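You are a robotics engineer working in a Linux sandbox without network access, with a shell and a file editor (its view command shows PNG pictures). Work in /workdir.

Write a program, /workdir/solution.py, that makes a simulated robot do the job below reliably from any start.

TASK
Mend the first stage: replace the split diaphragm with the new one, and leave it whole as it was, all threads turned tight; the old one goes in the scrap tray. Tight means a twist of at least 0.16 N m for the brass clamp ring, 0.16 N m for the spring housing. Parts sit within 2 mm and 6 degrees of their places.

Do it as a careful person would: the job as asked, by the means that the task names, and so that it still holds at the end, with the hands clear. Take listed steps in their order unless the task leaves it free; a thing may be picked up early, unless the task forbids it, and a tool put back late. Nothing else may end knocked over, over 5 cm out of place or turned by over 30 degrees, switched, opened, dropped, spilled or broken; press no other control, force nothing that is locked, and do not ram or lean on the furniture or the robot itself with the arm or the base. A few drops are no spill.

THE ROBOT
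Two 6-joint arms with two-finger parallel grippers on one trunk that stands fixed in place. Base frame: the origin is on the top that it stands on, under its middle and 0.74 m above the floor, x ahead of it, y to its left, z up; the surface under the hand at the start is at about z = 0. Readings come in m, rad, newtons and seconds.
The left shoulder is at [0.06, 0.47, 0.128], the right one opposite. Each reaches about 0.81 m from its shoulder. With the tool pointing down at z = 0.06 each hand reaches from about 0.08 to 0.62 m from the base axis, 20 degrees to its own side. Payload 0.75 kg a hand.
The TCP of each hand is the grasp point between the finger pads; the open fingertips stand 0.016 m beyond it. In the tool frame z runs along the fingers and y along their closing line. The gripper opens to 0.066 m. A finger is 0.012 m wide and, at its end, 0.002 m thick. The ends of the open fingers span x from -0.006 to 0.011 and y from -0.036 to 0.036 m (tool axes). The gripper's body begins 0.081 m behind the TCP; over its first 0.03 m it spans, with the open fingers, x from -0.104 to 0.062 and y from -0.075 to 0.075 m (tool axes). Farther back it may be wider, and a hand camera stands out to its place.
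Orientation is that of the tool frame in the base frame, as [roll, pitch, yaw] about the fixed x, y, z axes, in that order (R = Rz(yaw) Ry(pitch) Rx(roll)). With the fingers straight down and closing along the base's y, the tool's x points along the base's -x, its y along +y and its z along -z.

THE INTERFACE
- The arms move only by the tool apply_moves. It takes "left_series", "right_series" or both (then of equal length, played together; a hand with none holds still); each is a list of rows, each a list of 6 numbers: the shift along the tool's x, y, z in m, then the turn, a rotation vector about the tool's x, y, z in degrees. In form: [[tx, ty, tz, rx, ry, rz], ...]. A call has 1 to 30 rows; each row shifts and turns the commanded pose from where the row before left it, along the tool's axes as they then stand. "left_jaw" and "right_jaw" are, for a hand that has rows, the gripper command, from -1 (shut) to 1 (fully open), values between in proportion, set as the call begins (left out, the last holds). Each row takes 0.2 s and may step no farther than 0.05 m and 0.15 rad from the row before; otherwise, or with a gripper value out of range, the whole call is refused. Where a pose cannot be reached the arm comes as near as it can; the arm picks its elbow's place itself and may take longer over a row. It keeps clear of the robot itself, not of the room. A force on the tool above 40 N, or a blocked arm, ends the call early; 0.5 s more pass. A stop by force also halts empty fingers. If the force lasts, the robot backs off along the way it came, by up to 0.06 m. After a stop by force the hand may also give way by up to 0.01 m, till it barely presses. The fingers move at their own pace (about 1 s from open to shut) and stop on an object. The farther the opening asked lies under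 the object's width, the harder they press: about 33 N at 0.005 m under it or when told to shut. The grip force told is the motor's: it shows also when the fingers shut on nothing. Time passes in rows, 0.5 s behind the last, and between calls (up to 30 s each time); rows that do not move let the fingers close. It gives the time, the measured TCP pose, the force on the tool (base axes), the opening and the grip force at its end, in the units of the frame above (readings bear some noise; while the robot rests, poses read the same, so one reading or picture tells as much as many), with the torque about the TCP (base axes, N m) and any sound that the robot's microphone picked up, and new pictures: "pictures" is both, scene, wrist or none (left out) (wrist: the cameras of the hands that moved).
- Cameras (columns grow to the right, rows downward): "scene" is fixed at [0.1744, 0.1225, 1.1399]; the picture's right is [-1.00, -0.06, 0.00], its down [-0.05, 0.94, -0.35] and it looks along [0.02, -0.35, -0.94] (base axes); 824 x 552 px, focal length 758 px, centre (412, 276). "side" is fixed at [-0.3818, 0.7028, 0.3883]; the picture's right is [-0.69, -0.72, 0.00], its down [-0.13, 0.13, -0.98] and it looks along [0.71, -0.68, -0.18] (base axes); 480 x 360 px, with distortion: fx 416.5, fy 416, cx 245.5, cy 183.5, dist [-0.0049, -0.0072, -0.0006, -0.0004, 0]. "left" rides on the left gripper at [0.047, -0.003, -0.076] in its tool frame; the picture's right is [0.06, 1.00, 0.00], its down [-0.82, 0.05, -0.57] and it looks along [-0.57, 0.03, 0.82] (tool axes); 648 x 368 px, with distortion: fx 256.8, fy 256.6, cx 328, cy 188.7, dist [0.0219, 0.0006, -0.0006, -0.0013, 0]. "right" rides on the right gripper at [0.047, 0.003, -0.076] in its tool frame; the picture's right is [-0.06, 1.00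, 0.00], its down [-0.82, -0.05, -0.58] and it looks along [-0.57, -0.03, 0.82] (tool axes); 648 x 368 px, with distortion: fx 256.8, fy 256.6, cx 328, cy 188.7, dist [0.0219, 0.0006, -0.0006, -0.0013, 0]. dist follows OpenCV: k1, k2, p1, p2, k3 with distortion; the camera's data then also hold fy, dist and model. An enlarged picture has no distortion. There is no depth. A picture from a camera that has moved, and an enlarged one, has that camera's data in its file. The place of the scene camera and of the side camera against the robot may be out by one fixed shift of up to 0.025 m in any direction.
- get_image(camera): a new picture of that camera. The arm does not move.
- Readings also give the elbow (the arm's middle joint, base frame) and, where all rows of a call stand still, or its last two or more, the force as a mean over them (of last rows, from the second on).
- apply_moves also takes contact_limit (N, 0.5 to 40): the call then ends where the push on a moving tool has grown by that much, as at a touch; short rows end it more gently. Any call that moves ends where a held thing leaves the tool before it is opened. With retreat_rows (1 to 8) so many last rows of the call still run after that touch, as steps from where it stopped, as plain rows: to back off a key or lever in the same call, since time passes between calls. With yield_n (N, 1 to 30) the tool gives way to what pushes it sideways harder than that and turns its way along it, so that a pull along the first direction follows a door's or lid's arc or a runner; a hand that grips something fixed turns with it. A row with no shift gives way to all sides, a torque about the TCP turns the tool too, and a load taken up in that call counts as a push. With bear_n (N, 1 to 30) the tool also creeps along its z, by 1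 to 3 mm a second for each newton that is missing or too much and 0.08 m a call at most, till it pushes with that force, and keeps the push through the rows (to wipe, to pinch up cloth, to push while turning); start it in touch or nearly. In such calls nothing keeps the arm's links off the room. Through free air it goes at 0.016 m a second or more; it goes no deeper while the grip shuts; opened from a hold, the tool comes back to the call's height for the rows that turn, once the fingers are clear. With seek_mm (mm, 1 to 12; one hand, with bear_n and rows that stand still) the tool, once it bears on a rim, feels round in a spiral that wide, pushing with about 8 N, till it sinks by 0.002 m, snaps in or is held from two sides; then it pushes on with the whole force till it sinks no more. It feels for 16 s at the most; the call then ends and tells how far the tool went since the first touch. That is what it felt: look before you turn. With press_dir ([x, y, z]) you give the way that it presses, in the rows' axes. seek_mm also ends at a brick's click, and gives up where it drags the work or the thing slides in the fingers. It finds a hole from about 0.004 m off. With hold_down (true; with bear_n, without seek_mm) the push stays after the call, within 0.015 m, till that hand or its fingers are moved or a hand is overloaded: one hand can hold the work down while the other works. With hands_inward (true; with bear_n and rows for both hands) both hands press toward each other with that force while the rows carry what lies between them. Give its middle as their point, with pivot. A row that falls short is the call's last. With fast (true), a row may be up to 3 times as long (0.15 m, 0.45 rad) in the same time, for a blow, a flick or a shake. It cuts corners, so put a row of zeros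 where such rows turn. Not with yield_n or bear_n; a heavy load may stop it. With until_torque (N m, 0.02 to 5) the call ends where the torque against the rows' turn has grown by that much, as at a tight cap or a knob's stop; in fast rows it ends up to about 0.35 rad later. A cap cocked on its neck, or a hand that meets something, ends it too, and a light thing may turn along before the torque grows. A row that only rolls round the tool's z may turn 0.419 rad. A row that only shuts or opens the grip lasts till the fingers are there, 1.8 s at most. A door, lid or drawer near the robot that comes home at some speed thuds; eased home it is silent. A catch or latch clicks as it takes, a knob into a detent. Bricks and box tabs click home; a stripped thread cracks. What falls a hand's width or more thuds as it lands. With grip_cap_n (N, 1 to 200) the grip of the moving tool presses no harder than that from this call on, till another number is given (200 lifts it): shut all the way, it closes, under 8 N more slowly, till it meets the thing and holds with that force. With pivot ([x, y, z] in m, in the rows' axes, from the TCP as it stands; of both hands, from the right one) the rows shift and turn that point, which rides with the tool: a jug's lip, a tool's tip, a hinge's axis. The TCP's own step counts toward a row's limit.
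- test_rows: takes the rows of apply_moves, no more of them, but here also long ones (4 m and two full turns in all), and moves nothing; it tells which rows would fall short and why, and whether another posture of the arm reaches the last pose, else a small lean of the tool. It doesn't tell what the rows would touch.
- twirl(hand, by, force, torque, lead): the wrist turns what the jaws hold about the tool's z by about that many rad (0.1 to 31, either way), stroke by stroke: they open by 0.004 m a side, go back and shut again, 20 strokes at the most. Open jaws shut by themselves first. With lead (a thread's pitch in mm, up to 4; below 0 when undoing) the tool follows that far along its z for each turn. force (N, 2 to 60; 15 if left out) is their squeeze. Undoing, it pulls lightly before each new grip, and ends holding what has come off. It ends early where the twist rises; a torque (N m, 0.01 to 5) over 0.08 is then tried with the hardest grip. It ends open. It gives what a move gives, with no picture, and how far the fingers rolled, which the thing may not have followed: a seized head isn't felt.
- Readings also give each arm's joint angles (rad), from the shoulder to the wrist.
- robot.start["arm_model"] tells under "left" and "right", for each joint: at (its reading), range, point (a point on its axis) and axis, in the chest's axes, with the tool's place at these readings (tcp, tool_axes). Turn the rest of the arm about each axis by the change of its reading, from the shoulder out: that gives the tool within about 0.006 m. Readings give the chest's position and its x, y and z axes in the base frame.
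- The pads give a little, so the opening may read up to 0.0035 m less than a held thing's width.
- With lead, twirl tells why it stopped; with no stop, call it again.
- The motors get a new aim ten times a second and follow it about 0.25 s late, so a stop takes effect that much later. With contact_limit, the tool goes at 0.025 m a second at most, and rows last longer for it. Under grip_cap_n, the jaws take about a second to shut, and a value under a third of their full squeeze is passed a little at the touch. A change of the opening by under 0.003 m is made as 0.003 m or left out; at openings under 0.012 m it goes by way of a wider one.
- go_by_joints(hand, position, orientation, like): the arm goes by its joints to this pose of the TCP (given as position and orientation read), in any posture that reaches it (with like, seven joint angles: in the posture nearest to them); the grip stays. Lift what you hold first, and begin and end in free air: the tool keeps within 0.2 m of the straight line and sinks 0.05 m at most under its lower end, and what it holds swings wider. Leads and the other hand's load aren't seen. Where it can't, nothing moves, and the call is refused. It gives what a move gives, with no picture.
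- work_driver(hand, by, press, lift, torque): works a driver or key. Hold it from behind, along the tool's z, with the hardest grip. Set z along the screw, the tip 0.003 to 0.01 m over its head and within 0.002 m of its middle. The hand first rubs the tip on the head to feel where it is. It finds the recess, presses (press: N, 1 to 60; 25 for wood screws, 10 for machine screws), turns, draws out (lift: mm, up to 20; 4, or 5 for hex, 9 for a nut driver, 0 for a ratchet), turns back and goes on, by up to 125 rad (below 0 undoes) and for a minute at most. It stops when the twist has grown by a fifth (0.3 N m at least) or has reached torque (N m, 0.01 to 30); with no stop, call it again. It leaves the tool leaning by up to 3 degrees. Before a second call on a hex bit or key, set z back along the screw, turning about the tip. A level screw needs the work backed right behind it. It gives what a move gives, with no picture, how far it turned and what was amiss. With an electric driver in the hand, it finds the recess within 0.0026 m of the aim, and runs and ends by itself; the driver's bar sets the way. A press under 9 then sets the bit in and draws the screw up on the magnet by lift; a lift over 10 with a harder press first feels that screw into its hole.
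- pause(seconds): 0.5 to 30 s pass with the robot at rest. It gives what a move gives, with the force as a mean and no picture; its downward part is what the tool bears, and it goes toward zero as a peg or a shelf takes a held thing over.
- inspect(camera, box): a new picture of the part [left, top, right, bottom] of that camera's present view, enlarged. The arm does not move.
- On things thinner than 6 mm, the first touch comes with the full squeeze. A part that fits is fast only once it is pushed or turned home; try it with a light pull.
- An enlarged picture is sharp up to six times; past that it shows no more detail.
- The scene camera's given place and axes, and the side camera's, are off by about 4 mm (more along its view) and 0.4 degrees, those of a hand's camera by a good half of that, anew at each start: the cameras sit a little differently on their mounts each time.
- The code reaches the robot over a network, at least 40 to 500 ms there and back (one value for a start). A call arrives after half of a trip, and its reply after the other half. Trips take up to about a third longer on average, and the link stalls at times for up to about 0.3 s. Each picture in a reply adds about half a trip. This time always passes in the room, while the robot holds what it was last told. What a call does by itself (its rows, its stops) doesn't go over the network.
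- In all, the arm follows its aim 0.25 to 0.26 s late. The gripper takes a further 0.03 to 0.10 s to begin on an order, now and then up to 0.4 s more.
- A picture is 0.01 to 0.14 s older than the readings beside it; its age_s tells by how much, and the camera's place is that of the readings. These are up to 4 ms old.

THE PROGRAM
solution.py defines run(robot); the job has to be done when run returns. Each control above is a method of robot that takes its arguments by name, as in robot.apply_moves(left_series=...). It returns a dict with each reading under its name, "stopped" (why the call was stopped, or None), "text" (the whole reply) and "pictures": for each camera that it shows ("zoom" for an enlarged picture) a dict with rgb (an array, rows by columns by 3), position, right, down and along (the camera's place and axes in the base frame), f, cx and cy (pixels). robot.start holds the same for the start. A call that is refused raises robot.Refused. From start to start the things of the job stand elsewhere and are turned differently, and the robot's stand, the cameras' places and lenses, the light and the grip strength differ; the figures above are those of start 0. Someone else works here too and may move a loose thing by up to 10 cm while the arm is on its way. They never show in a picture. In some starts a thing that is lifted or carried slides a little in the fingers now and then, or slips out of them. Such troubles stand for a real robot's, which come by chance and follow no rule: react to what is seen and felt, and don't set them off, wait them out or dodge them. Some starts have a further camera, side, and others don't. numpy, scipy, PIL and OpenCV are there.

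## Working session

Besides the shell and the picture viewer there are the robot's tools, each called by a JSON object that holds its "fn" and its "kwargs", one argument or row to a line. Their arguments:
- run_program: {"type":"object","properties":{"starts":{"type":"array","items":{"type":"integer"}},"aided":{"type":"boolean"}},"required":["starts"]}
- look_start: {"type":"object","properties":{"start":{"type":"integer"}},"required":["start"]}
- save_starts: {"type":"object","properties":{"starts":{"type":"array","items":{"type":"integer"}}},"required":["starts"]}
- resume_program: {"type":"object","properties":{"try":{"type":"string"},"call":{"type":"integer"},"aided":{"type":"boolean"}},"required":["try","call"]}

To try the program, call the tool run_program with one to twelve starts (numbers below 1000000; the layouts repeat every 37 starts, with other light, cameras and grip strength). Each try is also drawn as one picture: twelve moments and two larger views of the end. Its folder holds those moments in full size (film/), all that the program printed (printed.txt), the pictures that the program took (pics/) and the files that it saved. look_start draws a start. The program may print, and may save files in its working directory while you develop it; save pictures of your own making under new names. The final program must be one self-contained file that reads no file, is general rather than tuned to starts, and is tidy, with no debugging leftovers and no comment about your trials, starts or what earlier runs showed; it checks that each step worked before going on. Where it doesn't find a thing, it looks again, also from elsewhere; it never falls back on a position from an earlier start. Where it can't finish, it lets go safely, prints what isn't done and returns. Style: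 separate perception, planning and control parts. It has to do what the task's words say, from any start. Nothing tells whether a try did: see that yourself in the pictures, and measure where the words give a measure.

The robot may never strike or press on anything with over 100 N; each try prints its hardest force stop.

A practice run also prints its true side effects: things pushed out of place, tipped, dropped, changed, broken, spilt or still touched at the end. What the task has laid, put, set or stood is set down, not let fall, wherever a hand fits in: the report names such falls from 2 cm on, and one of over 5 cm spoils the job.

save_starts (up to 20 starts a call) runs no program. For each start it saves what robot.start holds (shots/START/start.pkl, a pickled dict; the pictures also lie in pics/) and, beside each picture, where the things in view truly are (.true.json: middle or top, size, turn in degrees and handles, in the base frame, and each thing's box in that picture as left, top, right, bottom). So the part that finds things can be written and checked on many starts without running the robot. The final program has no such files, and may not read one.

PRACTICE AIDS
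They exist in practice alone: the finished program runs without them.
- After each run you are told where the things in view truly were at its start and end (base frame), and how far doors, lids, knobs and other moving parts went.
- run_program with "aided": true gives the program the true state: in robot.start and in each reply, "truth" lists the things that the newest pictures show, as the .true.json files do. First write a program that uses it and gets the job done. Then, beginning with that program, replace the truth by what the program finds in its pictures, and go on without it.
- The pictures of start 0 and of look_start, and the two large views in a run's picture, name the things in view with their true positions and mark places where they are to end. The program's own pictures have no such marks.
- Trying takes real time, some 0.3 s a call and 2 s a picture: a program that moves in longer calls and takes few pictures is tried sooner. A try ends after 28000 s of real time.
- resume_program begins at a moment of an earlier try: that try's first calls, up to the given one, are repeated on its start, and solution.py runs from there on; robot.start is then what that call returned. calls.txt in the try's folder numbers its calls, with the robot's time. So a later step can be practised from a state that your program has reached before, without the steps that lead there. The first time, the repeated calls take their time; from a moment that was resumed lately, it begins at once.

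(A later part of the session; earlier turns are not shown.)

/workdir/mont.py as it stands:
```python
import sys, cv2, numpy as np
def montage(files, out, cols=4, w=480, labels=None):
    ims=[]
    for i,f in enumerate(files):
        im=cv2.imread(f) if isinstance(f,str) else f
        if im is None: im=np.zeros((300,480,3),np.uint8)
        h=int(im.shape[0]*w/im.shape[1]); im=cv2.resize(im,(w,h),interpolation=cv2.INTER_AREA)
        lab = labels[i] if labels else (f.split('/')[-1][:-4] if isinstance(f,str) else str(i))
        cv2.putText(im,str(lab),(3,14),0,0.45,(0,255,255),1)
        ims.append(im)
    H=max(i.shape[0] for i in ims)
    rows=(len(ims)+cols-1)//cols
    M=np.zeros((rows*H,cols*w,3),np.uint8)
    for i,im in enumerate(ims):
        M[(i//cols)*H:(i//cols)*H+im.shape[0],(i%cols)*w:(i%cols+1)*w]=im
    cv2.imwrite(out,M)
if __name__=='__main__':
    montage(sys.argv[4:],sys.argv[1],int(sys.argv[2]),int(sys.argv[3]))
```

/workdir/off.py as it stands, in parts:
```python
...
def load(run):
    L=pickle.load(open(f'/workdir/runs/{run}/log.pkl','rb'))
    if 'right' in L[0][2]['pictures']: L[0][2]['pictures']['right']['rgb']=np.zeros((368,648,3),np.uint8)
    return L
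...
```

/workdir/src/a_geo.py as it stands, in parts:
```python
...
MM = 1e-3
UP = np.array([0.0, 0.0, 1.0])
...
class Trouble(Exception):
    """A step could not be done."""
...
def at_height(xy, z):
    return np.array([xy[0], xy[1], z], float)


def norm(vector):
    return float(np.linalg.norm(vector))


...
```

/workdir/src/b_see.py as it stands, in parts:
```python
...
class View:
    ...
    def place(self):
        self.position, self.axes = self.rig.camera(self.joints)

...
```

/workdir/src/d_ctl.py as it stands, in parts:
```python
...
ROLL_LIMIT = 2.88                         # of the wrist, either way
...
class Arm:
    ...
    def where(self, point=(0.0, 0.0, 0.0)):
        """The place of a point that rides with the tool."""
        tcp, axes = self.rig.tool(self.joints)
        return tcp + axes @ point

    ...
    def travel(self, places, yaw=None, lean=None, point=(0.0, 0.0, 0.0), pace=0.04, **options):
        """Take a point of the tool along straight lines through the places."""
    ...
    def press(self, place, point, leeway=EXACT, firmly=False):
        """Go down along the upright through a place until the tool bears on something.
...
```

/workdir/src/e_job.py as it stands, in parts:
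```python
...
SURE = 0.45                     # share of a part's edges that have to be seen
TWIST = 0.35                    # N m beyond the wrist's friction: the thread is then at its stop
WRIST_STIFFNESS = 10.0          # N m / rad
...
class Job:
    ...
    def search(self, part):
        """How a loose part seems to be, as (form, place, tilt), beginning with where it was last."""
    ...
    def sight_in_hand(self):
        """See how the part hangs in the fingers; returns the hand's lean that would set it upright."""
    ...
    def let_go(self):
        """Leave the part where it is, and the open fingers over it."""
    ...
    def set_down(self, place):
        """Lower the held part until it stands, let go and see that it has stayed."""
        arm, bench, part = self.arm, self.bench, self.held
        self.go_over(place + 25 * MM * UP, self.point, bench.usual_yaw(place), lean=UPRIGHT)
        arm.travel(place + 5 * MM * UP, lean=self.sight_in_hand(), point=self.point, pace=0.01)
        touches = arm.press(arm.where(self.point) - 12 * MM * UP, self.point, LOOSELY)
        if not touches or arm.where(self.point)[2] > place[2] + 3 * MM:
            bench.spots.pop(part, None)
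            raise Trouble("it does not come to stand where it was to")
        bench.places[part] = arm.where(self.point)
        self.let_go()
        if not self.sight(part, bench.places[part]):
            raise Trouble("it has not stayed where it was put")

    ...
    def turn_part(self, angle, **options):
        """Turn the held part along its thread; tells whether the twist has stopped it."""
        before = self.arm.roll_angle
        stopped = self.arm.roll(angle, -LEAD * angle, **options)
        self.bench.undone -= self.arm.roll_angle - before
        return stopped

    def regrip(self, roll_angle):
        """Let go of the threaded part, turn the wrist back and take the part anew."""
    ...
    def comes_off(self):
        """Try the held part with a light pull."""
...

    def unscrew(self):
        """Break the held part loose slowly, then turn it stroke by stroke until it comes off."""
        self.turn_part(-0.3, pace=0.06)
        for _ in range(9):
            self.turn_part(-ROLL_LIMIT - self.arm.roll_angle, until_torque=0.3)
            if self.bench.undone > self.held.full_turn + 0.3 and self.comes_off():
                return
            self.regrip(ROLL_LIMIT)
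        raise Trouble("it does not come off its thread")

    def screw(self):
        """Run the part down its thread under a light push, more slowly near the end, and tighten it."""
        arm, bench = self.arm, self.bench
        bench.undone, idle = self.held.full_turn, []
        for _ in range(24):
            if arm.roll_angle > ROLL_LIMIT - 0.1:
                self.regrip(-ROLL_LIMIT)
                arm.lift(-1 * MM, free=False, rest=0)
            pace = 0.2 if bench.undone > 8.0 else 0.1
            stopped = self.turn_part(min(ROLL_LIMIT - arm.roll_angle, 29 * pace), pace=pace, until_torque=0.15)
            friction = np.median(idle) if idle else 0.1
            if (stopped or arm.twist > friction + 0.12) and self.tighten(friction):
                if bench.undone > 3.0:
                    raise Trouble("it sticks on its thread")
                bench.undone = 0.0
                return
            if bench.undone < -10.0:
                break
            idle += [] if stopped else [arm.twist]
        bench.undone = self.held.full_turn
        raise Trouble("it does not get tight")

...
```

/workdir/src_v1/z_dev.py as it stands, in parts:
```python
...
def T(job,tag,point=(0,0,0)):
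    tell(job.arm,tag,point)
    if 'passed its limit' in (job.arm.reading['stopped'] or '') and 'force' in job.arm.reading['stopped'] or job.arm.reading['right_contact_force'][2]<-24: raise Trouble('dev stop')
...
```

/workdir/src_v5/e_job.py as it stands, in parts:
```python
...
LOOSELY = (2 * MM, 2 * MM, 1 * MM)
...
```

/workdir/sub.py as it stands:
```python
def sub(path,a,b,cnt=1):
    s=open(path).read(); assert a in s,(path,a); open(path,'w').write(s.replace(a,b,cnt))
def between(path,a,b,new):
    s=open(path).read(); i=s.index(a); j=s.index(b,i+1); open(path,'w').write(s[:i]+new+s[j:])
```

```bash
cd /workdir && cat > sd.py <<'E'
from off import *
import re
# set-down contact heights of each part and lift error, per dev run
rows=[]
for d in sorted(sum([glob.glob(f'runs/{a}*') for a in sys.argv[1:]],[])):
    try: T=open(d+'/out.txt').read().split('\n')
    except OSError: continue
    out=[]
    for i,l in enumerate(T):
        if 'set_down.let_go.relax' in l:
            m=re.search(r'p=\[([^\]]*)\]',T[i-1]); f=re.search(r'F=\[([^\]]*)\]',T[i-1])
            if m: out.append(f"{float(m.group(1).split()[2]):5.1f}/{f.group(1).split(',')[2].strip():>2}")
    c=[l for l in T if 'calibrate' in l][-1].split('[')[-1].strip(']').split()
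    print(d[5:].ljust(12),' '.join(out[:6]),'| lift',c[-1],'j2,j3',c[1],c[2])
E
python3 sd.py 038 036 030; awk '/== mark.*stage 1$/,/== mark.*stage 2$/' runs/038_start77/out.txt | tail -16 | cut -c1-190
```

```text
030_start15    0.4/15   0.7/18  -0.0/ 8  -0.1/13   0.2/20   3.9/ 9 | lift 0.4 j2,j3 -0.8 3.5
030_start17    0.3/13   1.0/19   0.4/17   0.2/10   0.5/21   4.1/14 | lift -0. j2,j3 4.9 -8.1
030_start37   -0.4/13   0.7/22  -0.3/13  -0.4/16  -0.0/20   3.1/13 | lift -0.2 j2,j3 2.3 -3.8
030_start40    2.6/12   2.0/15   1.6/16   2.8/ 9   2.0/10   5.6/10 | lift 0.9 j2,j3 1.6 0.6
030_start41    0.2/ 9   0.2/19  -0.3/ 8  -0.2/ 8   0.1/16   4.0/10 | lift 1.2 j2,j3 2.9 5.3
030_start44   -0.0/10   0.6/20  -0.4/14  -0.4/13   0.3/13   3.4/13 | lift 1. j2,j3 2.2 -1.7
030_start47    2.1/16   1.5/19   1.7/13   2.0/ 9   1.5/19   5.0/12 | lift 1.7 j2,j3 -0.4 9.6
030_start49    2.1/ 9   1.6/19   0.9/16   1.6/10   0.8/15   5.1/11 | lift 1. j2,j3 3.1 -0.7
030_start50   -0.1/15   0.9/13  -0.1/18  -0.3/13  -0.0/15   3.3/12 | lift 0.9 j2,j3 4.7 -2.4
030_start53   -1.2/12   0.0/19  -0.8/14  -1.2/13  -0.3/22   3.4/10 | lift 0.1 j2,j3 0.1 -3.4
030_start56   -1.7/ 9  -0.4/21  -2.0/18  -2.2/17  -1.3/23   2.4/ 8 | lift -0.2 j2,j3 2.4 -3.9
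030_start9     2.3/17   1.5/14   1.4/13   1.4/15   1.3/15   5.9/10 | lift 0.5 j2,j3 0.1 -0.4
036_start37   -0.1/12   0.8/17  -0.6/13  -0.1/ 9  -0.2/16   2.7/10 | lift -0.4 j2,j3 2.2 -4.3
036_start49    2.0/10   1.9/13   0.7/18   1.8/13   1.2/15   5.0/15 | lift 0.8 j2,j3 2.8 -0.8
036_start74    0.6/12   1.0/21   0.0/16   0.3/11   0.4/13   3.9/16 | lift 0.9 j2,j3 0.8 0.6
036_start75   -0.4/ 9   0.3/16  -0.4/13  -1.0/12  -0.3/21   3.6/ 8 | lift 0.3 j2,j3 5. -3.2
036_start86    1.9/11   1.0/17   0.4/17   1.7/10   0.8/13   5.0/14 | lift -0.3 j2,j3 -0.1 0.9
036_start87   -0.6/14   0.3/15  -0.1/12  -0.4/17   0.1/19   2.9/15 | lift 1.1 j2,j3 6.6 -3.1
036_start88    0.7/11   1.7/10   0.6/18   0.9/ 8   1.0/20   4.3/ 8 | lift 1.7 j2,j3 0.8 8.
036_start89    0.9/ 8   0.6/20   0.6/10   0.3/17   0.5/19   4.2/11 | lift 0.4 j2,j3 -1.8 3.8
036_start90   -1.4/10   0.3/16  -0.9/20  -1.8/16  -0.6/24   2.7/13 | lift 0. j2,j3 2.2 -5.
036_start91    0.0/ 8   0.3/19   0.1/16  -0.5/16  -0.0/20   3.9/ 9 | lift 0.6 j2,j3 7. -6.9
036_start92   -0.6/12   0.5/16  -0.5/20  -0.3/ 9  -0.2/14   2.6/16 | lift 0.2 j2,j3 0.8 3.3
036_start93   -1.1/10  -0.2/18  -1.2/14  -1.5/12  -0.8/14   3.0/12 | lift -0.4 j2,j3 -0.1 -2.4
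038_start77    3.0/ 8   2.0/16   2.1/11   2.7/ 8   1.8/18   5.1/12 | lift 1.3 j2,j3 2.5 1.9
038_start78    1.5/ 8   0.9/18   0.5/16   0.1/13   0.5/12   4.5/15 | lift 2. j2,j3 -0.7 11.9
#53 regrip.grip.relax t=86 tips=[ 290.3 -338.1   92.3] tilt=[-0.8  0.3] j6=2.88 F=[-1, -1, 0] Tz=-0.04 w=48.1 
#54 pick.unscrew.roll t=90 p=[ 291.1 -337.9   78.3] tilt=[-0.6  0.3] j6=-2.87 F=[0, 2, 1] Tz=-0.03 w=48.1 
#55 unscrew.comes_off.lift t=91 p=[ 292.  -338.8   83.4] tilt=[-0.7  0. ] j6=-2.88 F=[2, 0, -8] Tz=-0.01 w=48.1 
#56 take_off.pick.lift t=93 p=[ 292.6 -338.4   96.4] tilt=[-0.6 -0.2] j6=-2.89 F=[1, 0, -7] Tz=0.01 w=48.1 
#57 take_off.pick.travel t=95 p=[ 292.1 -340.6  153.4] tilt=[-0.1 -0.1] j6=-2.90 F=[1, 1, -8] Tz=-0.02 w=48.1 
#58 set_down.go_over.travel t=100 p=[219.3 -50.2  20.6] tilt=[-0.6 -0. ] j6=0.11 F=[0, 2, 2] Tz=-0.04 w=48.1 
  #59 fit set_down.sight_in_hand.fit_best spring housi d=[ 0.3 -0.3 -1.1] at [219.6 -50.5  20.9] tilt=[-0.8 -1.1] share=0.86 | spring [212, -48, 17] y-164 t2 ; first [285, -335, 0] y-83 t0
#60 park.set_down.travel t=102 p=[221.9 -52.2   5.9] tilt=[-0.1 -0.1] j6=0.10 F=[0, 2, 2] Tz=0.0 w=48.1 
#61 set_down.press.step t=103 p=[222.2 -51.9   3.4] tilt=[-0.1 -0.1] j6=0.10 F=[1, 2, 2] Tz=0.01 w=48.1 
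#62 set_down.press.step t=105 p=[222.3 -51.7   3. ] tilt=[ 0.  -0.1] j6=0.09 F=[1, 1, 8] Tz=0.06 w=48.1 
#63 set_down.let_go.relax t=106 p=[222.3 -51.8   3. ] tilt=[ 0.  -0.1] j6=0.09 F=[-2, -5, -4] Tz=-0.02 w=48.1 
#64 set_down.let_go.set_jaws t=107 p=[222.  -51.3   3.8] tilt=[ 0.1 -0.1] j6=0.10 F=[-2, -6, -1] Tz=-0.05 w=62.1 
#65 set_down.let_go.lift t=109 tips=[222.4 -50.1  84. ] tilt=[-0.5  0.2] j6=0.09 F=[1, 0, -6] Tz=0.01 w=62.1 
#66 set_down.let_go.set_jaws t=110 tips=[222.1 -49.8  85. ] tilt=[-0.4  0.2] j6=0.09 F=[1, 3, -4] Tz=0.05 w=66.0 
  #67 fit park.set_down.sight spring housi d=[-0.7 -1.   0.1] at [221.6 -52.7   3. ] tilt=[ 0.2 -0. ] share=0.91 | spring [215, -50, 0] y-163 t0 ; first [285, -335, 0] y-83 t0
== mark 67 stage stage 2
```

```bash
cd /workdir && python3 - <<'E'
import json,glob,os
L=[l.split() for l in open('runs/037_start78/calls.txt')]
L=[l for l in L if l and l[0].isdigit()]
print(' '.join(f"{l[0]}:{float(l[1])-float(p[1]):.1f}{'' if l[3]=='apply_moves' else l[3][:3].upper()}" for p,l in zip(L[108:215],L[109:215])))
for f in sorted(glob.glob('runs/037_start78/pics/*.json')):
    n=int(os.path.basename(f)[:3])
    if 125<n<260 and 'true' not in f:
        j=json.load(open(f)); print(os.path.basename(f)[:-5],[round(v*1e3) for v in j['position']],end=' ; ')
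E
ls runs/037_start78/pics | grep -c true
```

```text
110:1.2 111:1.2 112:1.2 113:1.1 114:1.0 115:1.6 116:1.0 117:0.8 118:3.4 119:0.1INS 120:1.7 121:1.0 122:1.2 123:1.0 124:0.8 125:1.0 126:1.3 127:1.4 128:0.1INS 129:1.7 130:3.2 131:0.1INS 132:0.2INS 133:1.6 134:1.2 135:1.2 136:1.0 137:1.4 138:1.8 139:2.0 140:1.3 141:3.8 142:0.1INS 143:1.5 144:3.8 145:1.3 146:3.8 147:0.1INS 148:1.4 149:1.3 150:3.9 151:1.3 152:3.8 153:0.1INS 154:1.5 155:3.8 156:1.2 157:1.6 158:1.0 159:0.8 160:1.1 161:0.8 162:0.8 163:0.8 164:1.2 165:0.8 166:3.2 167:0.1INS 168:0.2INS 169:1.6 170:1.2 171:1.2 172:1.0 173:1.3 174:1.8 175:2.0 176:1.3 177:0.8 178:1.7 179:0.8 180:3.1 181:0.1INS 182:1.3 183:2.0 184:0.1GET 185:1.1 186:0.8 187:1.0 188:2.6 189:0.1INS 190:0.2INS 191:1.5 192:1.3 193:1.2 194:1.0 195:1.0 196:1.3 197:1.8 198:2.0 199:1.2 200:1.6 201:1.0 202:4.6 203:0.2INS 204:1.6 205:1.0 206:1.2 207:1.0 208:0.8 209:1.0 210:1.2 211:1.0 212:0.1INS 213:1.8 214:3.4 215:0.1INS
127_zoom [104, -250, 143] ; 131_zoom [225, -327, 217] ; 132_zoom [225, -327, 217] ; 143_zoom [170, -158, 124] ; 153_zoom [172, -158, 122] ; 157_zoom [222, -329, 207] ; 158_zoom [222, -329, 207] ; 169_zoom [297, -273, 181] ; 175_zoom [297, -273, 183] ; 182_zoom [297, -273, 183] ; 198_zoom [222, -329, 212] ; 199_zoom [222, -329, 212] ; 213_zoom [222, -328, 212] ; 216_right [228, -302, 344] ; 222_zoom [206, -337, 212] ; 223_zoom [206, -338, 212] ; 237_zoom [171, -115, 114] ; 247_zoom [172, -110, 123] ; 250_zoom [208, -334, 207] ; 251_zoom [208, -334, 207] ; 0
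```

```bash
cd /workdir && cat > solution.py <<'E'
import cv2
def show(r):
    print(r['time_s'],r['right_position'],r['right_orientation'],'F',r['right_contact_force'],'T',r['right_torque'],'w',r['right_gripper_width'],r['right_grasp_force'],r['right_joint angles'][-1],r['stopped'])
    print([(t['name'],t['centre'],t['foot_top_z'][0],t['yaw'],t['tilt']) for t in r.get('truth',[]) if t['name'] in('brass clamp ring','first stage body')])
def run(robot):
    show(robot.start)
    show(robot.get_image(camera='right'))
E
```

```text
(no output)
```

{"fn": "resume_program", "kwargs": {
  "try": "037_start78",
  "call": 155,
  "aided": true
}}

```text
start 78: the program crashed; ended at 219 s after 1 calls; force stops 0; side effects: reducer clamp is still touched; picture: runs/039_start78/film.png
truly, at the start (base frame, m): first stage body middle [0.268, -0.306, 0.045], turned -88.0 degrees; new diaphragm middle [0.317, -0.534, 0.023], turned -112.0 degrees; spring housing middle [0.268, -0.306, 0.108], turned -88.0 degrees; reducer scrap top [0.315, -0.132, 0.004], turned -84.0 degrees; first stage leaflet middle [0.512, -0.342, 0.133], turned -83.0 degrees; orange towel middle [0.247, 0.31, 0.019], its own corners [[0.218, 0.262, 0.003], [0.162, 0.346, 0.003], [0.197, 0.359, 0.04], [0.371, 0.226, 0.003]], 36% lying open; scrap tray middle [0.315, -0.132, 0.011], turned -84.0 degrees; new part board middle [0.313, -0.533, 0.009], turned -112.0 degrees
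truly, at the end (base frame, m): first stage body middle [0.267, -0.306, 0.045], turned -87.0 degrees; new diaphragm middle [0.317, -0.534, 0.023], turned -112.0 degrees; white thrust ring middle [0.267, -0.306, 0.092], turned -87.0 degrees; black spring pad middle [0.197, -0.122, 0.009], turned -57.0 degrees; main spring middle [0.129, -0.211, 0.014], turned -49.0 degrees; red spring guide middle [0.129, -0.211, 0.03], turned -48.0 degrees; brass clamp ring middle [0.268, -0.306, 0.096], turned -19.0 degrees; spring housing middle [0.274, -0.029, 0.036], turned -156.0 degrees; split diaphragm middle [0.267, -0.306, 0.091], turned -88.0 degrees; reducer scrap top [0.315, -0.132, 0.004], turned -84.0 degrees; scrap tray middle [0.315, -0.132, 0.011], turned -84.0 degrees; first stage leaflet middle [0.512, -0.342, 0.133], turned -83.0 degrees; new part board middle [0.313, -0.533, 0.009], turned -112.0 degrees; orange towel middle [0.247, 0.31, 0.019], its own corners [[0.218, 0.262, 0.003], [0.162, 0.346, 0.003], [0.197, 0.359, 0.04], [0.371, 0.226, 0.003]], 36% lying open
218.9 [0.2615, -0.3008, 0.1074] [-3.058, 0.009, 0.316] F [0.5, 1.1, -0.2] T [0.21, -0.09, -0.08] w 0.0378 33.1 -2.861 None
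[('first stage body', [0.267, -0.306, 0.045], 0.0, -87.0, 0)]
Traceback (most recent call last):
  File "solution.py", line 7, in run
    show(robot.get_image(camera='right'))
    ~~~~^^^^^^^^^^^^^^^^^^^^^^^^^^^^^^^^^
  File "solution.py", line 3, in show
    print(r['time_s'],r['right_position'],r['right_orientation'],'F',r['right_contact_force'],'T',r['right_torque'],'w',r['right_gripper_width'],r['right_grasp_force'],r['right_joint angles'][-1],r['stopped'])
          ~^^^^^^^^^^
KeyError: 'time_s'
```

{"fn": "resume_program", "kwargs": {
  "try": "037_start78",
  "call": 156,
  "aided": true
}}

```text
start 78: the program crashed; ended at 220 s after 1 calls; force stops 0; side effects: reducer clamp is still touched; picture: runs/040_start78/film.png
truly, at the start (base frame, m): first stage body middle [0.268, -0.306, 0.045], turned -88.0 degrees; new diaphragm middle [0.317, -0.534, 0.023], turned -112.0 degrees; spring housing middle [0.268, -0.306, 0.108], turned -88.0 degrees; reducer scrap top [0.315, -0.132, 0.004], turned -84.0 degrees; first stage leaflet middle [0.512, -0.342, 0.133], turned -83.0 degrees; orange towel middle [0.247, 0.31, 0.019], its own corners [[0.218, 0.262, 0.003], [0.162, 0.346, 0.003], [0.197, 0.359, 0.04], [0.371, 0.226, 0.003]], 36% lying open; scrap tray middle [0.315, -0.132, 0.011], turned -84.0 degrees; new part board middle [0.313, -0.533, 0.009], turned -112.0 degrees
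truly, at the end (base frame, m): first stage body middle [0.267, -0.306, 0.045], turned -87.0 degrees; new diaphragm middle [0.317, -0.534, 0.023], turned -112.0 degrees; white thrust ring middle [0.267, -0.306, 0.092], turned -87.0 degrees; black spring pad middle [0.197, -0.122, 0.009], turned -57.0 degrees; main spring middle [0.129, -0.211, 0.014], turned -49.0 degrees; red spring guide middle [0.129, -0.211, 0.03], turned -48.0 degrees; brass clamp ring middle [0.269, -0.306, 0.101], turned -19.0 degrees; spring housing middle [0.274, -0.029, 0.036], turned -156.0 degrees; split diaphragm middle [0.267, -0.306, 0.091], turned -88.0 degrees; reducer scrap top [0.315, -0.132, 0.004], turned -84.0 degrees; scrap tray middle [0.315, -0.132, 0.011], turned -84.0 degrees; first stage leaflet middle [0.512, -0.342, 0.133], turned -83.0 degrees; new part board middle [0.313, -0.533, 0.009], turned -112.0 degrees; orange towel middle [0.247, 0.31, 0.019], its own corners [[0.218, 0.262, 0.003], [0.162, 0.346, 0.003], [0.197, 0.359, 0.04], [0.371, 0.226, 0.003]], 36% lying open
220.1 [0.2628, -0.3002, 0.1126] [-3.056, 0.005, 0.327] F [0.9, 1.8, -7.1] T [0.13, -0.23, 0.02] w 0.0378 32.6 -2.873 None
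[('first stage body', [0.267, -0.306, 0.045], 0.0, -87.0, 0), ('brass clamp ring', [0.269, -0.306, 0.101], 0.092, -19.0, 0)]
Traceback (most recent call last):
  File "solution.py", line 7, in run
    show(robot.get_image(camera='right'))
    ~~~~^^^^^^^^^^^^^^^^^^^^^^^^^^^^^^^^^
  File "solution.py", line 3, in show
    print(r['time_s'],r['right_position'],r['right_orientation'],'F',r['right_contact_force'],'T',r['right_torque'],'w',r['right_gripper_width'],r['right_grasp_force'],r['right_joint angles'][-1],r['stopped'])
          ~^^^^^^^^^^
KeyError: 'time_s'
```

{"fn": "resume_program", "kwargs": {
  "try": "037_start78",
  "call": 157,
  "aided": true
}}

```text
start 78: the program crashed; ended at 222 s after 1 calls; force stops 0; side effects: reducer clamp is still touched; picture: runs/041_start78/film.png
truly, at the start (base frame, m): first stage body middle [0.268, -0.306, 0.045], turned -88.0 degrees; new diaphragm middle [0.317, -0.534, 0.023], turned -112.0 degrees; spring housing middle [0.268, -0.306, 0.108], turned -88.0 degrees; reducer scrap top [0.315, -0.132, 0.004], turned -84.0 degrees; first stage leaflet middle [0.512, -0.342, 0.133], turned -83.0 degrees; orange towel middle [0.247, 0.31, 0.019], its own corners [[0.218, 0.262, 0.003], [0.162, 0.346, 0.003], [0.197, 0.359, 0.04], [0.371, 0.226, 0.003]], 36% lying open; scrap tray middle [0.315, -0.132, 0.011], turned -84.0 degrees; new part board middle [0.313, -0.533, 0.009], turned -112.0 degrees
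truly, at the end (base frame, m): first stage body middle [0.267, -0.306, 0.045], turned -87.0 degrees; new diaphragm middle [0.317, -0.534, 0.023], turned -112.0 degrees; white thrust ring middle [0.267, -0.306, 0.092], turned -88.0 degrees; black spring pad middle [0.197, -0.122, 0.009], turned -57.0 degrees; main spring middle [0.129, -0.211, 0.014], turned -49.0 degrees; red spring guide middle [0.129, -0.211, 0.03], turned -48.0 degrees; brass clamp ring middle [0.271, -0.305, 0.116], turned -20.0 degrees; spring housing middle [0.274, -0.029, 0.036], turned -156.0 degrees; split diaphragm middle [0.267, -0.306, 0.091], turned -88.0 degrees; reducer scrap top [0.315, -0.132, 0.004], turned -84.0 degrees; scrap tray middle [0.315, -0.132, 0.011], turned -84.0 degrees; first stage leaflet middle [0.512, -0.342, 0.133], turned -83.0 degrees; new part board middle [0.313, -0.533, 0.009], turned -112.0 degrees; orange towel middle [0.247, 0.31, 0.019], its own corners [[0.218, 0.262, 0.003], [0.162, 0.346, 0.003], [0.197, 0.359, 0.04], [0.371, 0.226, 0.003]], 36% lying open
221.7 [0.2641, -0.2996, 0.1276] [-3.053, -0.005, 0.317] F [2.3, 0.4, -5.8] T [0.23, -0.15, -0.04] w 0.0378 33.1 -2.859 None
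[('first stage body', [0.267, -0.306, 0.045], 0.0, -87.0, 0), ('brass clamp ring', [0.271, -0.305, 0.116], 0.107, -20.0, 1)]
Traceback (most recent call last):
  File "solution.py", line 7, in run
    show(robot.get_image(camera='right'))
    ~~~~^^^^^^^^^^^^^^^^^^^^^^^^^^^^^^^^^
  File "solution.py", line 3, in show
    print(r['time_s'],r['right_position'],r['right_orientation'],'F',r['right_contact_force'],'T',r['right_torque'],'w',r['right_gripper_width'],r['right_grasp_force'],r['right_joint angles'][-1],r['stopped'])
          ~^^^^^^^^^^
KeyError: 'time_s'
```

```bash
cd /workdir && P=runs/037_start78/pics; python3 mont.py pics/m.png 2 560 $P/158_zoom.png $P/199_zoom.png $P/213_zoom.png $P/223_zoom.png; cat > solution.py <<'E'
def run(robot):
    r=robot.start
    print(r['time_s'],r['right_position'],r['right_orientation'],'F',r['right_contact_force'],'T',r['right_torque'],'w',r['right_gripper_width'],r['right_grasp_force'],r['right_joint angles'][-1],r['stopped'])
    print([(t['name'],t['centre'],t['foot_top_z'][0],t['yaw'],t['tilt']) for t in robot.get_image(camera='right').get('truth',[]) if t['name'] in('brass clamp ring','first stage body')])
E
```

```text
(no output)
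```

View /workdir/pics/m.png

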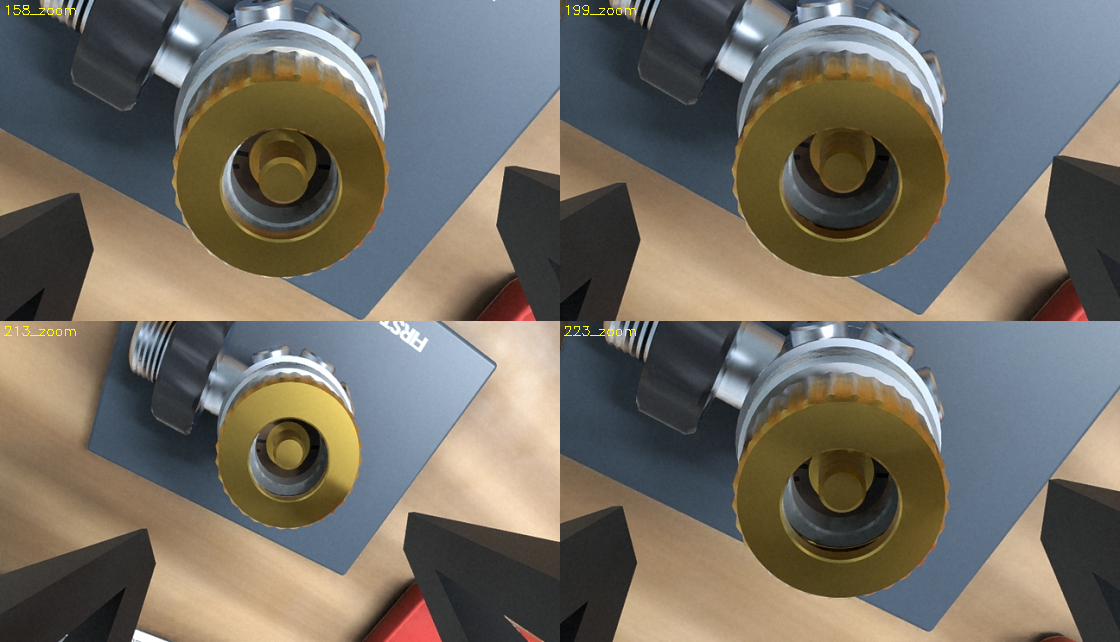

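{"fn": "resume_program", "kwargs": {
  "try": "037_start78",
  "call": 175,
  "aided": true
}}

```text
start 78: the program ran to its end; ended at 243 s after 1 calls; force stops 0; side effects: reducer clamp is still touched; picture: runs/042_start78/film.png
truly, at the start (base frame, m): first stage body middle [0.268, -0.306, 0.045], turned -88.0 degrees; new diaphragm middle [0.317, -0.534, 0.023], turned -112.0 degrees; spring housing middle [0.268, -0.306, 0.108], turned -88.0 degrees; reducer scrap top [0.315, -0.132, 0.004], turned -84.0 degrees; first stage leaflet middle [0.512, -0.342, 0.133], turned -83.0 degrees; orange towel middle [0.247, 0.31, 0.019], its own corners [[0.218, 0.262, 0.003], [0.162, 0.346, 0.003], [0.197, 0.359, 0.04], [0.371, 0.226, 0.003]], 36% lying open; scrap tray middle [0.315, -0.132, 0.011], turned -84.0 degrees; new part board middle [0.313, -0.533, 0.009], turned -112.0 degrees
truly, at the end (base frame, m): first stage body middle [0.25, -0.313, 0.045], turned -83.0 degrees; new diaphragm middle [0.317, -0.534, 0.023], turned -112.0 degrees; white thrust ring middle [0.25, -0.314, 0.092], turned -84.0 degrees; black spring pad middle [0.197, -0.122, 0.009], turned -57.0 degrees; main spring middle [0.129, -0.211, 0.014], turned -49.0 degrees; red spring guide middle [0.129, -0.211, 0.03], turned -48.0 degrees; brass clamp ring middle [0.25, -0.313, 0.096], turned -49.0 degrees; spring housing middle [0.274, -0.029, 0.036], turned -156.0 degrees; split diaphragm middle [0.25, -0.313, 0.092], turned -84.0 degrees; reducer scrap top [0.315, -0.132, 0.004], turned -84.0 degrees; scrap tray middle [0.315, -0.132, 0.011], turned -84.0 degrees; first stage leaflet middle [0.512, -0.342, 0.133], turned -83.0 degrees; new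 part board middle [0.313, -0.533, 0.009], turned -112.0 degrees; orange towel middle [0.247, 0.31, 0.019], its own corners [[0.218, 0.262, 0.003], [0.162, 0.346, 0.003], [0.197, 0.359, 0.04], [0.371, 0.226, 0.003]], 36% lying open
242.6 [0.2672, -0.2968, 0.1097] [-3.046, -0.019, 0.356] F [11.9, 10.5, -4.0] T [-0.21, 0.11, -0.01] w 0.0035 0.1 -2.909 None
[('first stage body', [0.25, -0.313, 0.045], 0.0, -83.0, 0), ('brass clamp ring', [0.25, -0.313, 0.096], 0.087, -49.0, 0)]
```

{"fn": "resume_program", "kwargs": {
  "try": "037_start78",
  "call": 176,
  "aided": true
}}

```text
start 78: the program ran to its end; ended at 244 s after 1 calls; force stops 0; side effects: none; picture: runs/043_start78/film.png
truly, at the start (base frame, m): first stage body middle [0.268, -0.306, 0.045], turned -88.0 degrees; new diaphragm middle [0.317, -0.534, 0.023], turned -112.0 degrees; spring housing middle [0.268, -0.306, 0.108], turned -88.0 degrees; reducer scrap top [0.315, -0.132, 0.004], turned -84.0 degrees; first stage leaflet middle [0.512, -0.342, 0.133], turned -83.0 degrees; orange towel middle [0.247, 0.31, 0.019], its own corners [[0.218, 0.262, 0.003], [0.162, 0.346, 0.003], [0.197, 0.359, 0.04], [0.371, 0.226, 0.003]], 36% lying open; scrap tray middle [0.315, -0.132, 0.011], turned -84.0 degrees; new part board middle [0.313, -0.533, 0.009], turned -112.0 degrees
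truly, at the end (base frame, m): first stage body middle [0.25, -0.313, 0.045], turned -83.0 degrees; new diaphragm middle [0.317, -0.534, 0.023], turned -112.0 degrees; white thrust ring middle [0.25, -0.314, 0.092], turned -84.0 degrees; black spring pad middle [0.197, -0.122, 0.009], turned -57.0 degrees; main spring middle [0.129, -0.211, 0.014], turned -49.0 degrees; red spring guide middle [0.129, -0.211, 0.03], turned -48.0 degrees; brass clamp ring middle [0.25, -0.313, 0.096], turned -37.0 degrees; spring housing middle [0.274, -0.029, 0.036], turned -156.0 degrees; split diaphragm middle [0.25, -0.313, 0.091], turned -84.0 degrees; reducer scrap top [0.315, -0.132, 0.004], turned -84.0 degrees; scrap tray middle [0.315, -0.132, 0.011], turned -84.0 degrees; first stage leaflet middle [0.512, -0.342, 0.133], turned -83.0 degrees; new part board middle [0.313, -0.533, 0.009], turned -112.0 degrees; orange towel middle [0.247, 0.31, 0.019], its own corners [[0.218, 0.262, 0.003], [0.162, 0.346, 0.003], [0.197, 0.359, 0.04], [0.371, 0.226, 0.003]], 36% lying open
243.9 [0.2684, -0.2973, 0.1097] [-3.049, -0.024, 0.361] F [4.2, 2.1, 1.7] T [-0.16, 0.18, 0.06] w 0.017 0.1 -2.915 None
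[('first stage body', [0.25, -0.313, 0.045], 0.0, -83.0, 0), ('brass clamp ring', [0.25, -0.313, 0.096], 0.087, -37.0, 0)]
```

{"fn": "resume_program", "kwargs": {
  "try": "037_start78",
  "call": 173,
  "aided": true
}}

```text
start 78: the program ran to its end; ended at 239 s after 1 calls; force stops 0; side effects: reducer clamp is still touched; picture: runs/044_start78/film.png
truly, at the start (base frame, m): first stage body middle [0.268, -0.306, 0.045], turned -88.0 degrees; new diaphragm middle [0.317, -0.534, 0.023], turned -112.0 degrees; spring housing middle [0.268, -0.306, 0.108], turned -88.0 degrees; reducer scrap top [0.315, -0.132, 0.004], turned -84.0 degrees; first stage leaflet middle [0.512, -0.342, 0.133], turned -83.0 degrees; orange towel middle [0.247, 0.31, 0.019], its own corners [[0.218, 0.262, 0.003], [0.162, 0.346, 0.003], [0.197, 0.359, 0.04], [0.371, 0.226, 0.003]], 36% lying open; scrap tray middle [0.315, -0.132, 0.011], turned -84.0 degrees; new part board middle [0.313, -0.533, 0.009], turned -112.0 degrees
truly, at the end (base frame, m): first stage body middle [0.267, -0.306, 0.045], turned -87.0 degrees; new diaphragm middle [0.317, -0.534, 0.023], turned -112.0 degrees; white thrust ring middle [0.267, -0.306, 0.092], turned -88.0 degrees; black spring pad middle [0.197, -0.122, 0.009], turned -57.0 degrees; main spring middle [0.129, -0.211, 0.014], turned -49.0 degrees; red spring guide middle [0.129, -0.211, 0.03], turned -48.0 degrees; brass clamp ring middle [0.267, -0.306, 0.096], turned -22.0 degrees; spring housing middle [0.274, -0.029, 0.036], turned -156.0 degrees; split diaphragm middle [0.267, -0.306, 0.091], turned -88.0 degrees; reducer scrap top [0.315, -0.132, 0.004], turned -84.0 degrees; scrap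 tray middle [0.315, -0.132, 0.011], turned -84.0 degrees; first stage leaflet middle [0.512, -0.342, 0.133], turned -83.0 degrees; new part board middle [0.313, -0.533, 0.009], turned -112.0 degrees; orange towel middle [0.247, 0.31, 0.019], its own corners [[0.218, 0.262, 0.003], [0.162, 0.346, 0.003], [0.197, 0.359, 0.04], [0.371, 0.226, 0.003]], 36% lying open
238.8 [0.2626, -0.2997, 0.1076] [3.058, 0.016, -2.582] F [3.1, 1.7, 0.8] T [-0.1, 0.15, -0.01] w 0.0381 33.4 0.035 None
[('first stage body', [0.267, -0.306, 0.045], 0.0, -87.0, 0), ('brass clamp ring', [0.267, -0.306, 0.096], 0.087, -22.0, 0)]
```

{"fn": "resume_program", "kwargs": {
  "try": "037_start78",
  "call": 174,
  "aided": true
}}

```text
start 78: the program ran to its end; ended at 241 s after 1 calls; force stops 0; side effects: reducer clamp is still touched; picture: runs/045_start78/film.png
truly, at the start (base frame, m): first stage body middle [0.268, -0.306, 0.045], turned -88.0 degrees; new diaphragm middle [0.317, -0.534, 0.023], turned -112.0 degrees; spring housing middle [0.268, -0.306, 0.108], turned -88.0 degrees; reducer scrap top [0.315, -0.132, 0.004], turned -84.0 degrees; first stage leaflet middle [0.512, -0.342, 0.133], turned -83.0 degrees; orange towel middle [0.247, 0.31, 0.019], its own corners [[0.218, 0.262, 0.003], [0.162, 0.346, 0.003], [0.197, 0.359, 0.04], [0.371, 0.226, 0.003]], 36% lying open; scrap tray middle [0.315, -0.132, 0.011], turned -84.0 degrees; new part board middle [0.313, -0.533, 0.009], turned -112.0 degrees
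truly, at the end (base frame, m): first stage body middle [0.267, -0.306, 0.045], turned -87.0 degrees; new diaphragm middle [0.317, -0.534, 0.023], turned -112.0 degrees; white thrust ring middle [0.267, -0.306, 0.092], turned -87.0 degrees; black spring pad middle [0.197, -0.122, 0.009], turned -57.0 degrees; main spring middle [0.129, -0.211, 0.014], turned -49.0 degrees; red spring guide middle [0.129, -0.211, 0.03], turned -48.0 degrees; brass clamp ring middle [0.267, -0.306, 0.096], turned -21.0 degrees; spring housing middle [0.274, -0.029, 0.036], turned -156.0 degrees; split diaphragm middle [0.267, -0.306, 0.091], turned -88.0 degrees; reducer scrap top [0.315, -0.132, 0.004], turned -84.0 degrees; scrap tray middle [0.315, -0.132, 0.011], turned -84.0 degrees; first stage leaflet middle [0.512, -0.342, 0.133], turned -83.0 degrees; new part board middle [0.313, -0.533, 0.009], turned -112.0 degrees; orange towel middle [0.247, 0.31, 0.019], its own corners [[0.218, 0.262, 0.003], [0.162, 0.346, 0.003], [0.197, 0.359, 0.04], [0.371, 0.226, 0.003]], 36% lying open
240.6 [0.2626, -0.2992, 0.1077] [3.061, 0.039, -2.323] F [4.5, 4.1, 0.8] T [-0.04, 0.0, -0.48] w 0.0381 33.4 -0.227 None
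[('first stage body', [0.267, -0.306, 0.045], 0.0, -87.0, 0), ('brass clamp ring', [0.267, -0.306, 0.096], 0.087, -21.0, 0)]
```

```bash
cd /workdir && cat > solution.py <<'E'
def run(robot):
    def go(tag,rows,**k):
        r=robot.apply_moves(right_series=rows,**k)
        t=robot.get_image(camera='right').get('truth',[])
        print(tag,r['right_position'][2],'Fz',r['right_contact_force'][2],'Tz',r['right_torque'][2],'w',r['right_gripper_width'],'j6',r['right_joint angles'][-1],(r['stopped'] or '')[:30],[(t['centre'][0],t['foot_top_z'][0],t['yaw'],t['tilt']) for t in t if t['name'] in('brass clamp ring','first stage body')])
        return r
    Z=[0]*6
    for i in range(4): go('pull',[[0,0,-0.002,0,0,0],Z])
    go('back',[[0,0,0.004,0,0,0]]*2+[Z])
    for i in range(3): go('undo',[[0,0,0,0,0,-3],Z])
    go('back',[[0,0,0,0,0,9],Z])
    for i in range(3): go('in',[[0,0,0,0,0,3],Z])
E
```

```text
(no output)
```

{"fn": "resume_program", "kwargs": {
  "try": "037_start78",
  "call": 173,
  "aided": true
}}

```text
start 78: the program ran to its end; ended at 253 s after 24 calls; force stops 0; side effects: reducer clamp is still touched; picture: runs/046_start78/film.png
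truly, at the start (base frame, m): first stage body middle [0.268, -0.306, 0.045], turned -88.0 degrees; new diaphragm middle [0.317, -0.534, 0.023], turned -112.0 degrees; spring housing middle [0.268, -0.306, 0.108], turned -88.0 degrees; reducer scrap top [0.315, -0.132, 0.004], turned -84.0 degrees; first stage leaflet middle [0.512, -0.342, 0.133], turned -83.0 degrees; orange towel middle [0.247, 0.31, 0.019], its own corners [[0.218, 0.262, 0.003], [0.162, 0.346, 0.003], [0.197, 0.359, 0.04], [0.371, 0.226, 0.003]], 36% lying open; scrap tray middle [0.315, -0.132, 0.011], turned -84.0 degrees; new part board middle [0.313, -0.533, 0.009], turned -112.0 degrees
truly, at the end (base frame, m): first stage body middle [0.267, -0.306, 0.045], turned -87.0 degrees; new diaphragm middle [0.317, -0.534, 0.023], turned -112.0 degrees; white thrust ring middle [0.267, -0.306, 0.092], turned -88.0 degrees; black spring pad middle [0.197, -0.122, 0.009], turned -57.0 degrees; main spring middle [0.129, -0.211, 0.014], turned -49.0 degrees; red spring guide middle [0.129, -0.211, 0.03], turned -48.0 degrees; brass clamp ring middle [0.267, -0.306, 0.097], turned -31.0 degrees; spring housing middle [0.274, -0.029, 0.036], turned -156.0 degrees; split diaphragm middle [0.267, -0.306, 0.091], turned -88.0 degrees; reducer scrap top [0.315, -0.132, 0.004], turned -84.0 degrees; scrap tray middle [0.315, -0.132, 0.011], turned -84.0 degrees; first stage leaflet middle [0.512, -0.342, 0.133], turned -83.0 degrees; new part board middle [0.313, -0.533, 0.009], turned -112.0 degrees; orange towel middle [0.247, 0.31, 0.019], its own corners [[0.218, 0.262, 0.003], [0.162, 0.346, 0.003], [0.197, 0.359, 0.04], [0.371, 0.226, 0.003]], 36% lying open
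pull 0.1077 Fz -2.4 Tz -0.03 w 0.0381 j6 0.035  [(0.267, 0.0, -87.0, 0), (0.267, 0.087, -22.0, 0)]
pull 0.1079 Fz -4.8 Tz -0.03 w 0.0381 j6 0.035  [(0.267, 0.0, -87.0, 0), (0.267, 0.087, -22.0, 0)]
pull 0.1091 Fz -5.6 Tz 0.0 w 0.0381 j6 0.035  [(0.267, 0.0, -87.0, 0), (0.267, 0.088, -22.0, 0)]
pull 0.1113 Fz -6.0 Tz -0.02 w 0.0381 j6 0.035  [(0.267, 0.0, -87.0, 0), (0.266, 0.09, -22.0, 0)]
back 0.1097 Fz 2.2 Tz 0.03 w 0.0381 j6 0.035  [(0.267, 0.0, -87.0, 0), (0.268, 0.089, -22.0, 0)]
undo 0.1095 Fz 2.5 Tz -0.06 w 0.0381 j6 -0.014  [(0.267, 0.0, -87.0, 0), (0.268, 0.088, -19.0, 0)]
undo 0.1094 Fz -0.3 Tz -0.05 w 0.0381 j6 -0.054  [(0.267, 0.0, -87.0, 0), (0.267, 0.088, -16.0, 0)]
undo 0.1093 Fz -1.1 Tz -0.04 w 0.0381 j6 -0.122  [(0.267, 0.0, -87.0, 0), (0.268, 0.088, -13.0, 0)]
back 0.1094 Fz 0.3 Tz 0.08 w 0.0381 j6 0.024  [(0.267, 0.0, -87.0, 0), (0.267, 0.088, -21.0, 0)]
in 0.1093 Fz -1.0 Tz 0.03 w 0.0381 j6 0.08  [(0.267, 0.0, -87.0, 0), (0.267, 0.088, -24.0, 0)]
in 0.1093 Fz -1.3 Tz -0.01 w 0.0381 j6 0.131  [(0.267, 0.0, -87.0, 0), (0.267, 0.088, -27.0, 0)]
in 0.1092 Fz 0.0 Tz -0.01 w 0.0381 j6 0.19  [(0.267, 0.0, -87.0, 0), (0.267, 0.088, -31.0, 0)]
```

```bash
cd /workdir && python3 - <<'E'
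from sub import *
between('src/e_job.py',"    def unscrew(self):","    def screw(self):",'''    def unscrew(self):
        """Turn the held part stroke by stroke until it comes off.  A tight one is first broken loose slowly."""
        bench, part = self.bench, self.held
        if bench.undone >= part.full_turn and self.comes_off():
            return
        if bench.undone < 1.0:
            self.turn_part(-0.3, pace=0.06)
        for _ in range(9):
            self.turn_part(-ROLL_LIMIT - self.arm.roll_angle, until_torque=0.3)
            if bench.undone > part.full_turn + 0.3 and self.comes_off():
                return
            self.regrip(ROLL_LIMIT)
        raise Trouble("it does not come off its thread")

''')
sub('src/e_job.py',"""        arm.travel(place + 5 * MM * UP, lean=self.sight_in_hand(), point=self.point, pace=0.01)
        touches = arm.press(arm.where(self.point) - 12 * MM * UP, self.point, LOOSELY)
        if not touches or arm.where(self.point)[2] > place[2] + 3 * MM:
""","""        arm.travel(place + HEIGHT_DOUBT * UP, lean=self.sight_in_hand(), point=self.point, pace=0.01)
        touches = arm.press(at_height(arm.where(self.point), place[2] - HEIGHT_DOUBT), self.point, LOOSELY)
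        if not touches or arm.where(self.point)[2] > place[2] + HEIGHT_DOUBT:
""")
sub('src/e_job.py',"TWIST = 0.35 ","HEIGHT_DOUBT = 6.5 * MM         # how far the table may be from where it is reckoned\nTWIST = 0.35 ")
E
cat > audit.py <<'E'
from off import *
import re, collections
D=sorted(sum([glob.glob(f'runs/{a}_*') for a in sys.argv[1:]],[]))
S=collections.defaultdict(list)
seat={'new':85,'thr':88,'cla':82,'spring p':94,'spring w':102,'spring h':72.4}
for d in D:
    try: F=pickle.load(open(d+'/fits.pkl','rb')); T=open(d+'/out.txt').read().split('\n')
    except OSError: continue
    for i,f in enumerate(F):
        by=f['by']; p=f['part'][:8]
        ph=next((k for k in('in_hand','seated','regrip','on_body','set_down','search','locate') if k in by),by)
        if ph=='search': continue
        if ph=='in_hand' and i+1<len(F) and F[i+1]['n']==f['n']: continue
        S['share',ph,p].append(f['share'])
        if ph=='seated':
            z=next(v for k,v in seat.items() if f['part'].startswith(k))
            S['seat dz','',p].append(f['place'][2]*1e3-z); S['seat tilt','',p].append(norm(f['tilt'])); S['seat off','',p].append(norm(f['place'][:2]-f['holder'][:2])*1e3)
    stage=None
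    for i,l in enumerate(T):
        m=re.search(r'stage stage (\d+)',l)
        if m: stage=int(m.group(1))
        m=re.search(r'holder \[.*n=(\d+)',l)
        if m: S['holder n','',''].append(int(m.group(1)))
        P=lambda s: float(re.search(r'(?:p|tips)=\[([^\]]*)\]',s).group(1).split()[2])
        if 'lower_in.press' in l and 'lower_in' not in T[i+1] and stage: S['contact','',f'{stage:02d}'].append(P(l)-[85,88,86.5,94,102,78.4][stage-7])
        if 'comes_off.lift' in l and 'unscrew' in T[i-1] and '.roll' in T[i-1]: S['pull','',f'{stage:02d}'].append(P(l)-P(T[i-1]))
        if 'calibrate' in l and 'calibrate' not in ''.join(T[i+1:i+9]): S['cal','',''].append(float(re.search(r'share=([\d.]+)',l).group(1)))
for k in sorted(S):
    v=np.sort(S[k])
    if k[0]!='share' or v[0]<0.58: print(' '.join(k).ljust(26),str(len(v)).rjust(4),v[:3].round(2),round(float(np.median(v)),2),v[-3:].round(2))
E
python3 audit.py 028 030 036 038
```

```text
cal                          38 [0.87 0.88 0.9 ] 1.04 [1.08 1.08 1.08]
contact  07                  38 [-0.9 -0.5 -0.5] 0.0 [0.4 0.4 0.5]
contact  08                  38 [-0.8 -0.6 -0.5] -0.1 [0.3 0.3 0.3]
contact  09                  38 [-0.8 -0.6 -0.1] 0.4 [0.8 0.8 0.8]
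contact  10                  37 [-0.9 -0.9 -0.8] -0.4 [0.  0.  0.1]
contact  11                  37 [-0.3 -0.2 -0.2] 0.2 [0.5 0.6 0.7]
contact  12                  36 [-0.2 -0.2 -0.2] 0.3 [0.8 1.  1.1]
holder n                    692 [40 44 44] 72.0 [92 93 94]
pull  01                     39 [2.1 2.5 2.8] 4.2 [5.4 5.6 7. ]
pull  04                     40 [2.  2.1 3.1] 4.75 [6.1 6.6 8.3]
seat dz  clamp ri            38 [-0.63 -0.58 -0.55] -0.14 [0.19 0.2  0.2 ]
seat dz  new diap            38 [-0.58 -0.53 -0.52] -0.14 [0.6  0.67 0.89]
seat dz  spring h            36 [-0.03  0.    0.06] 0.33 [0.56 0.56 0.63]
seat dz  spring p            39 [-0.56 -0.34 -0.24] 0.04 [0.31 0.35 0.41]
seat dz  spring w            42 [-0.43 -0.4  -0.38] -0.06 [0.34 0.34 0.38]
seat dz  thrust r            38 [-0.67 -0.4  -0.3 ] 0.04 [0.46 0.57 0.65]
seat off  clamp ri           38 [0.06 0.07 0.11] 0.27 [0.6  0.77 0.86]
seat off  new diap           38 [0.13 0.16 0.19] 0.46 [0.79 0.86 0.88]
seat off  spring h           36 [0.07 0.12 0.13] 0.62 [1.18 1.2  1.36]
seat off  spring p           39 [0.02 0.15 0.21] 0.57 [1.07 1.14 1.2 ]
seat off  spring w           42 [0.13 0.19 0.22] 0.68 [1.51 1.56 1.74]
seat off  thrust r           38 [0.15 0.16 0.22] 0.52 [0.73 0.82 0.94]
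seat tilt  clamp ri          38 [0. 0. 0.] 0.01 [0.02 0.02 0.02]
seat tilt  new diap          38 [0. 0. 0.] 0.0 [0.02 0.03 0.03]
seat tilt  spring h          36 [0. 0. 0.] 0.01 [0.02 0.02 0.02]
seat tilt  spring p          39 [0. 0. 0.] 0.0 [0. 0. 0.]
seat tilt  spring w          42 [0.   0.   0.01] 0.01 [0.02 0.02 0.02]
seat tilt  thrust r          38 [0. 0. 0.] 0.0 [0.01 0.01 0.01]
share in_hand split di       38 [0.41 0.44 0.45] 0.68 [0.74 0.74 0.77]
share in_hand spring h       77 [0.21 0.26 0.3 ] 0.82 [0.88 0.88 0.88]
share in_hand spring p       77 [0.36 0.37 0.38] 0.75 [0.83 0.84 0.86]
share in_hand spring w       76 [0.36 0.65 0.66] 0.73 [0.79 0.79 0.8 ]
share in_hand thrust r       76 [0.34 0.34 0.65] 0.73 [0.79 0.79 0.79]
share locate clamp ri        44 [0.08 0.71 0.73] 0.8 [0.87 0.87 0.92]
share locate spring h        41 [0.07 0.1  0.1 ] 0.91 [0.96 0.96 0.97]
share locate spring p        41 [0.   0.   0.01] 0.77 [0.9 0.9 0.9]
share locate thrust r        42 [0.01 0.03 0.68] 0.78 [0.79 0.82 0.82]
share set_down spring p      38 [0.56 0.58 0.59] 0.79 [0.9  0.9  0.91]
```

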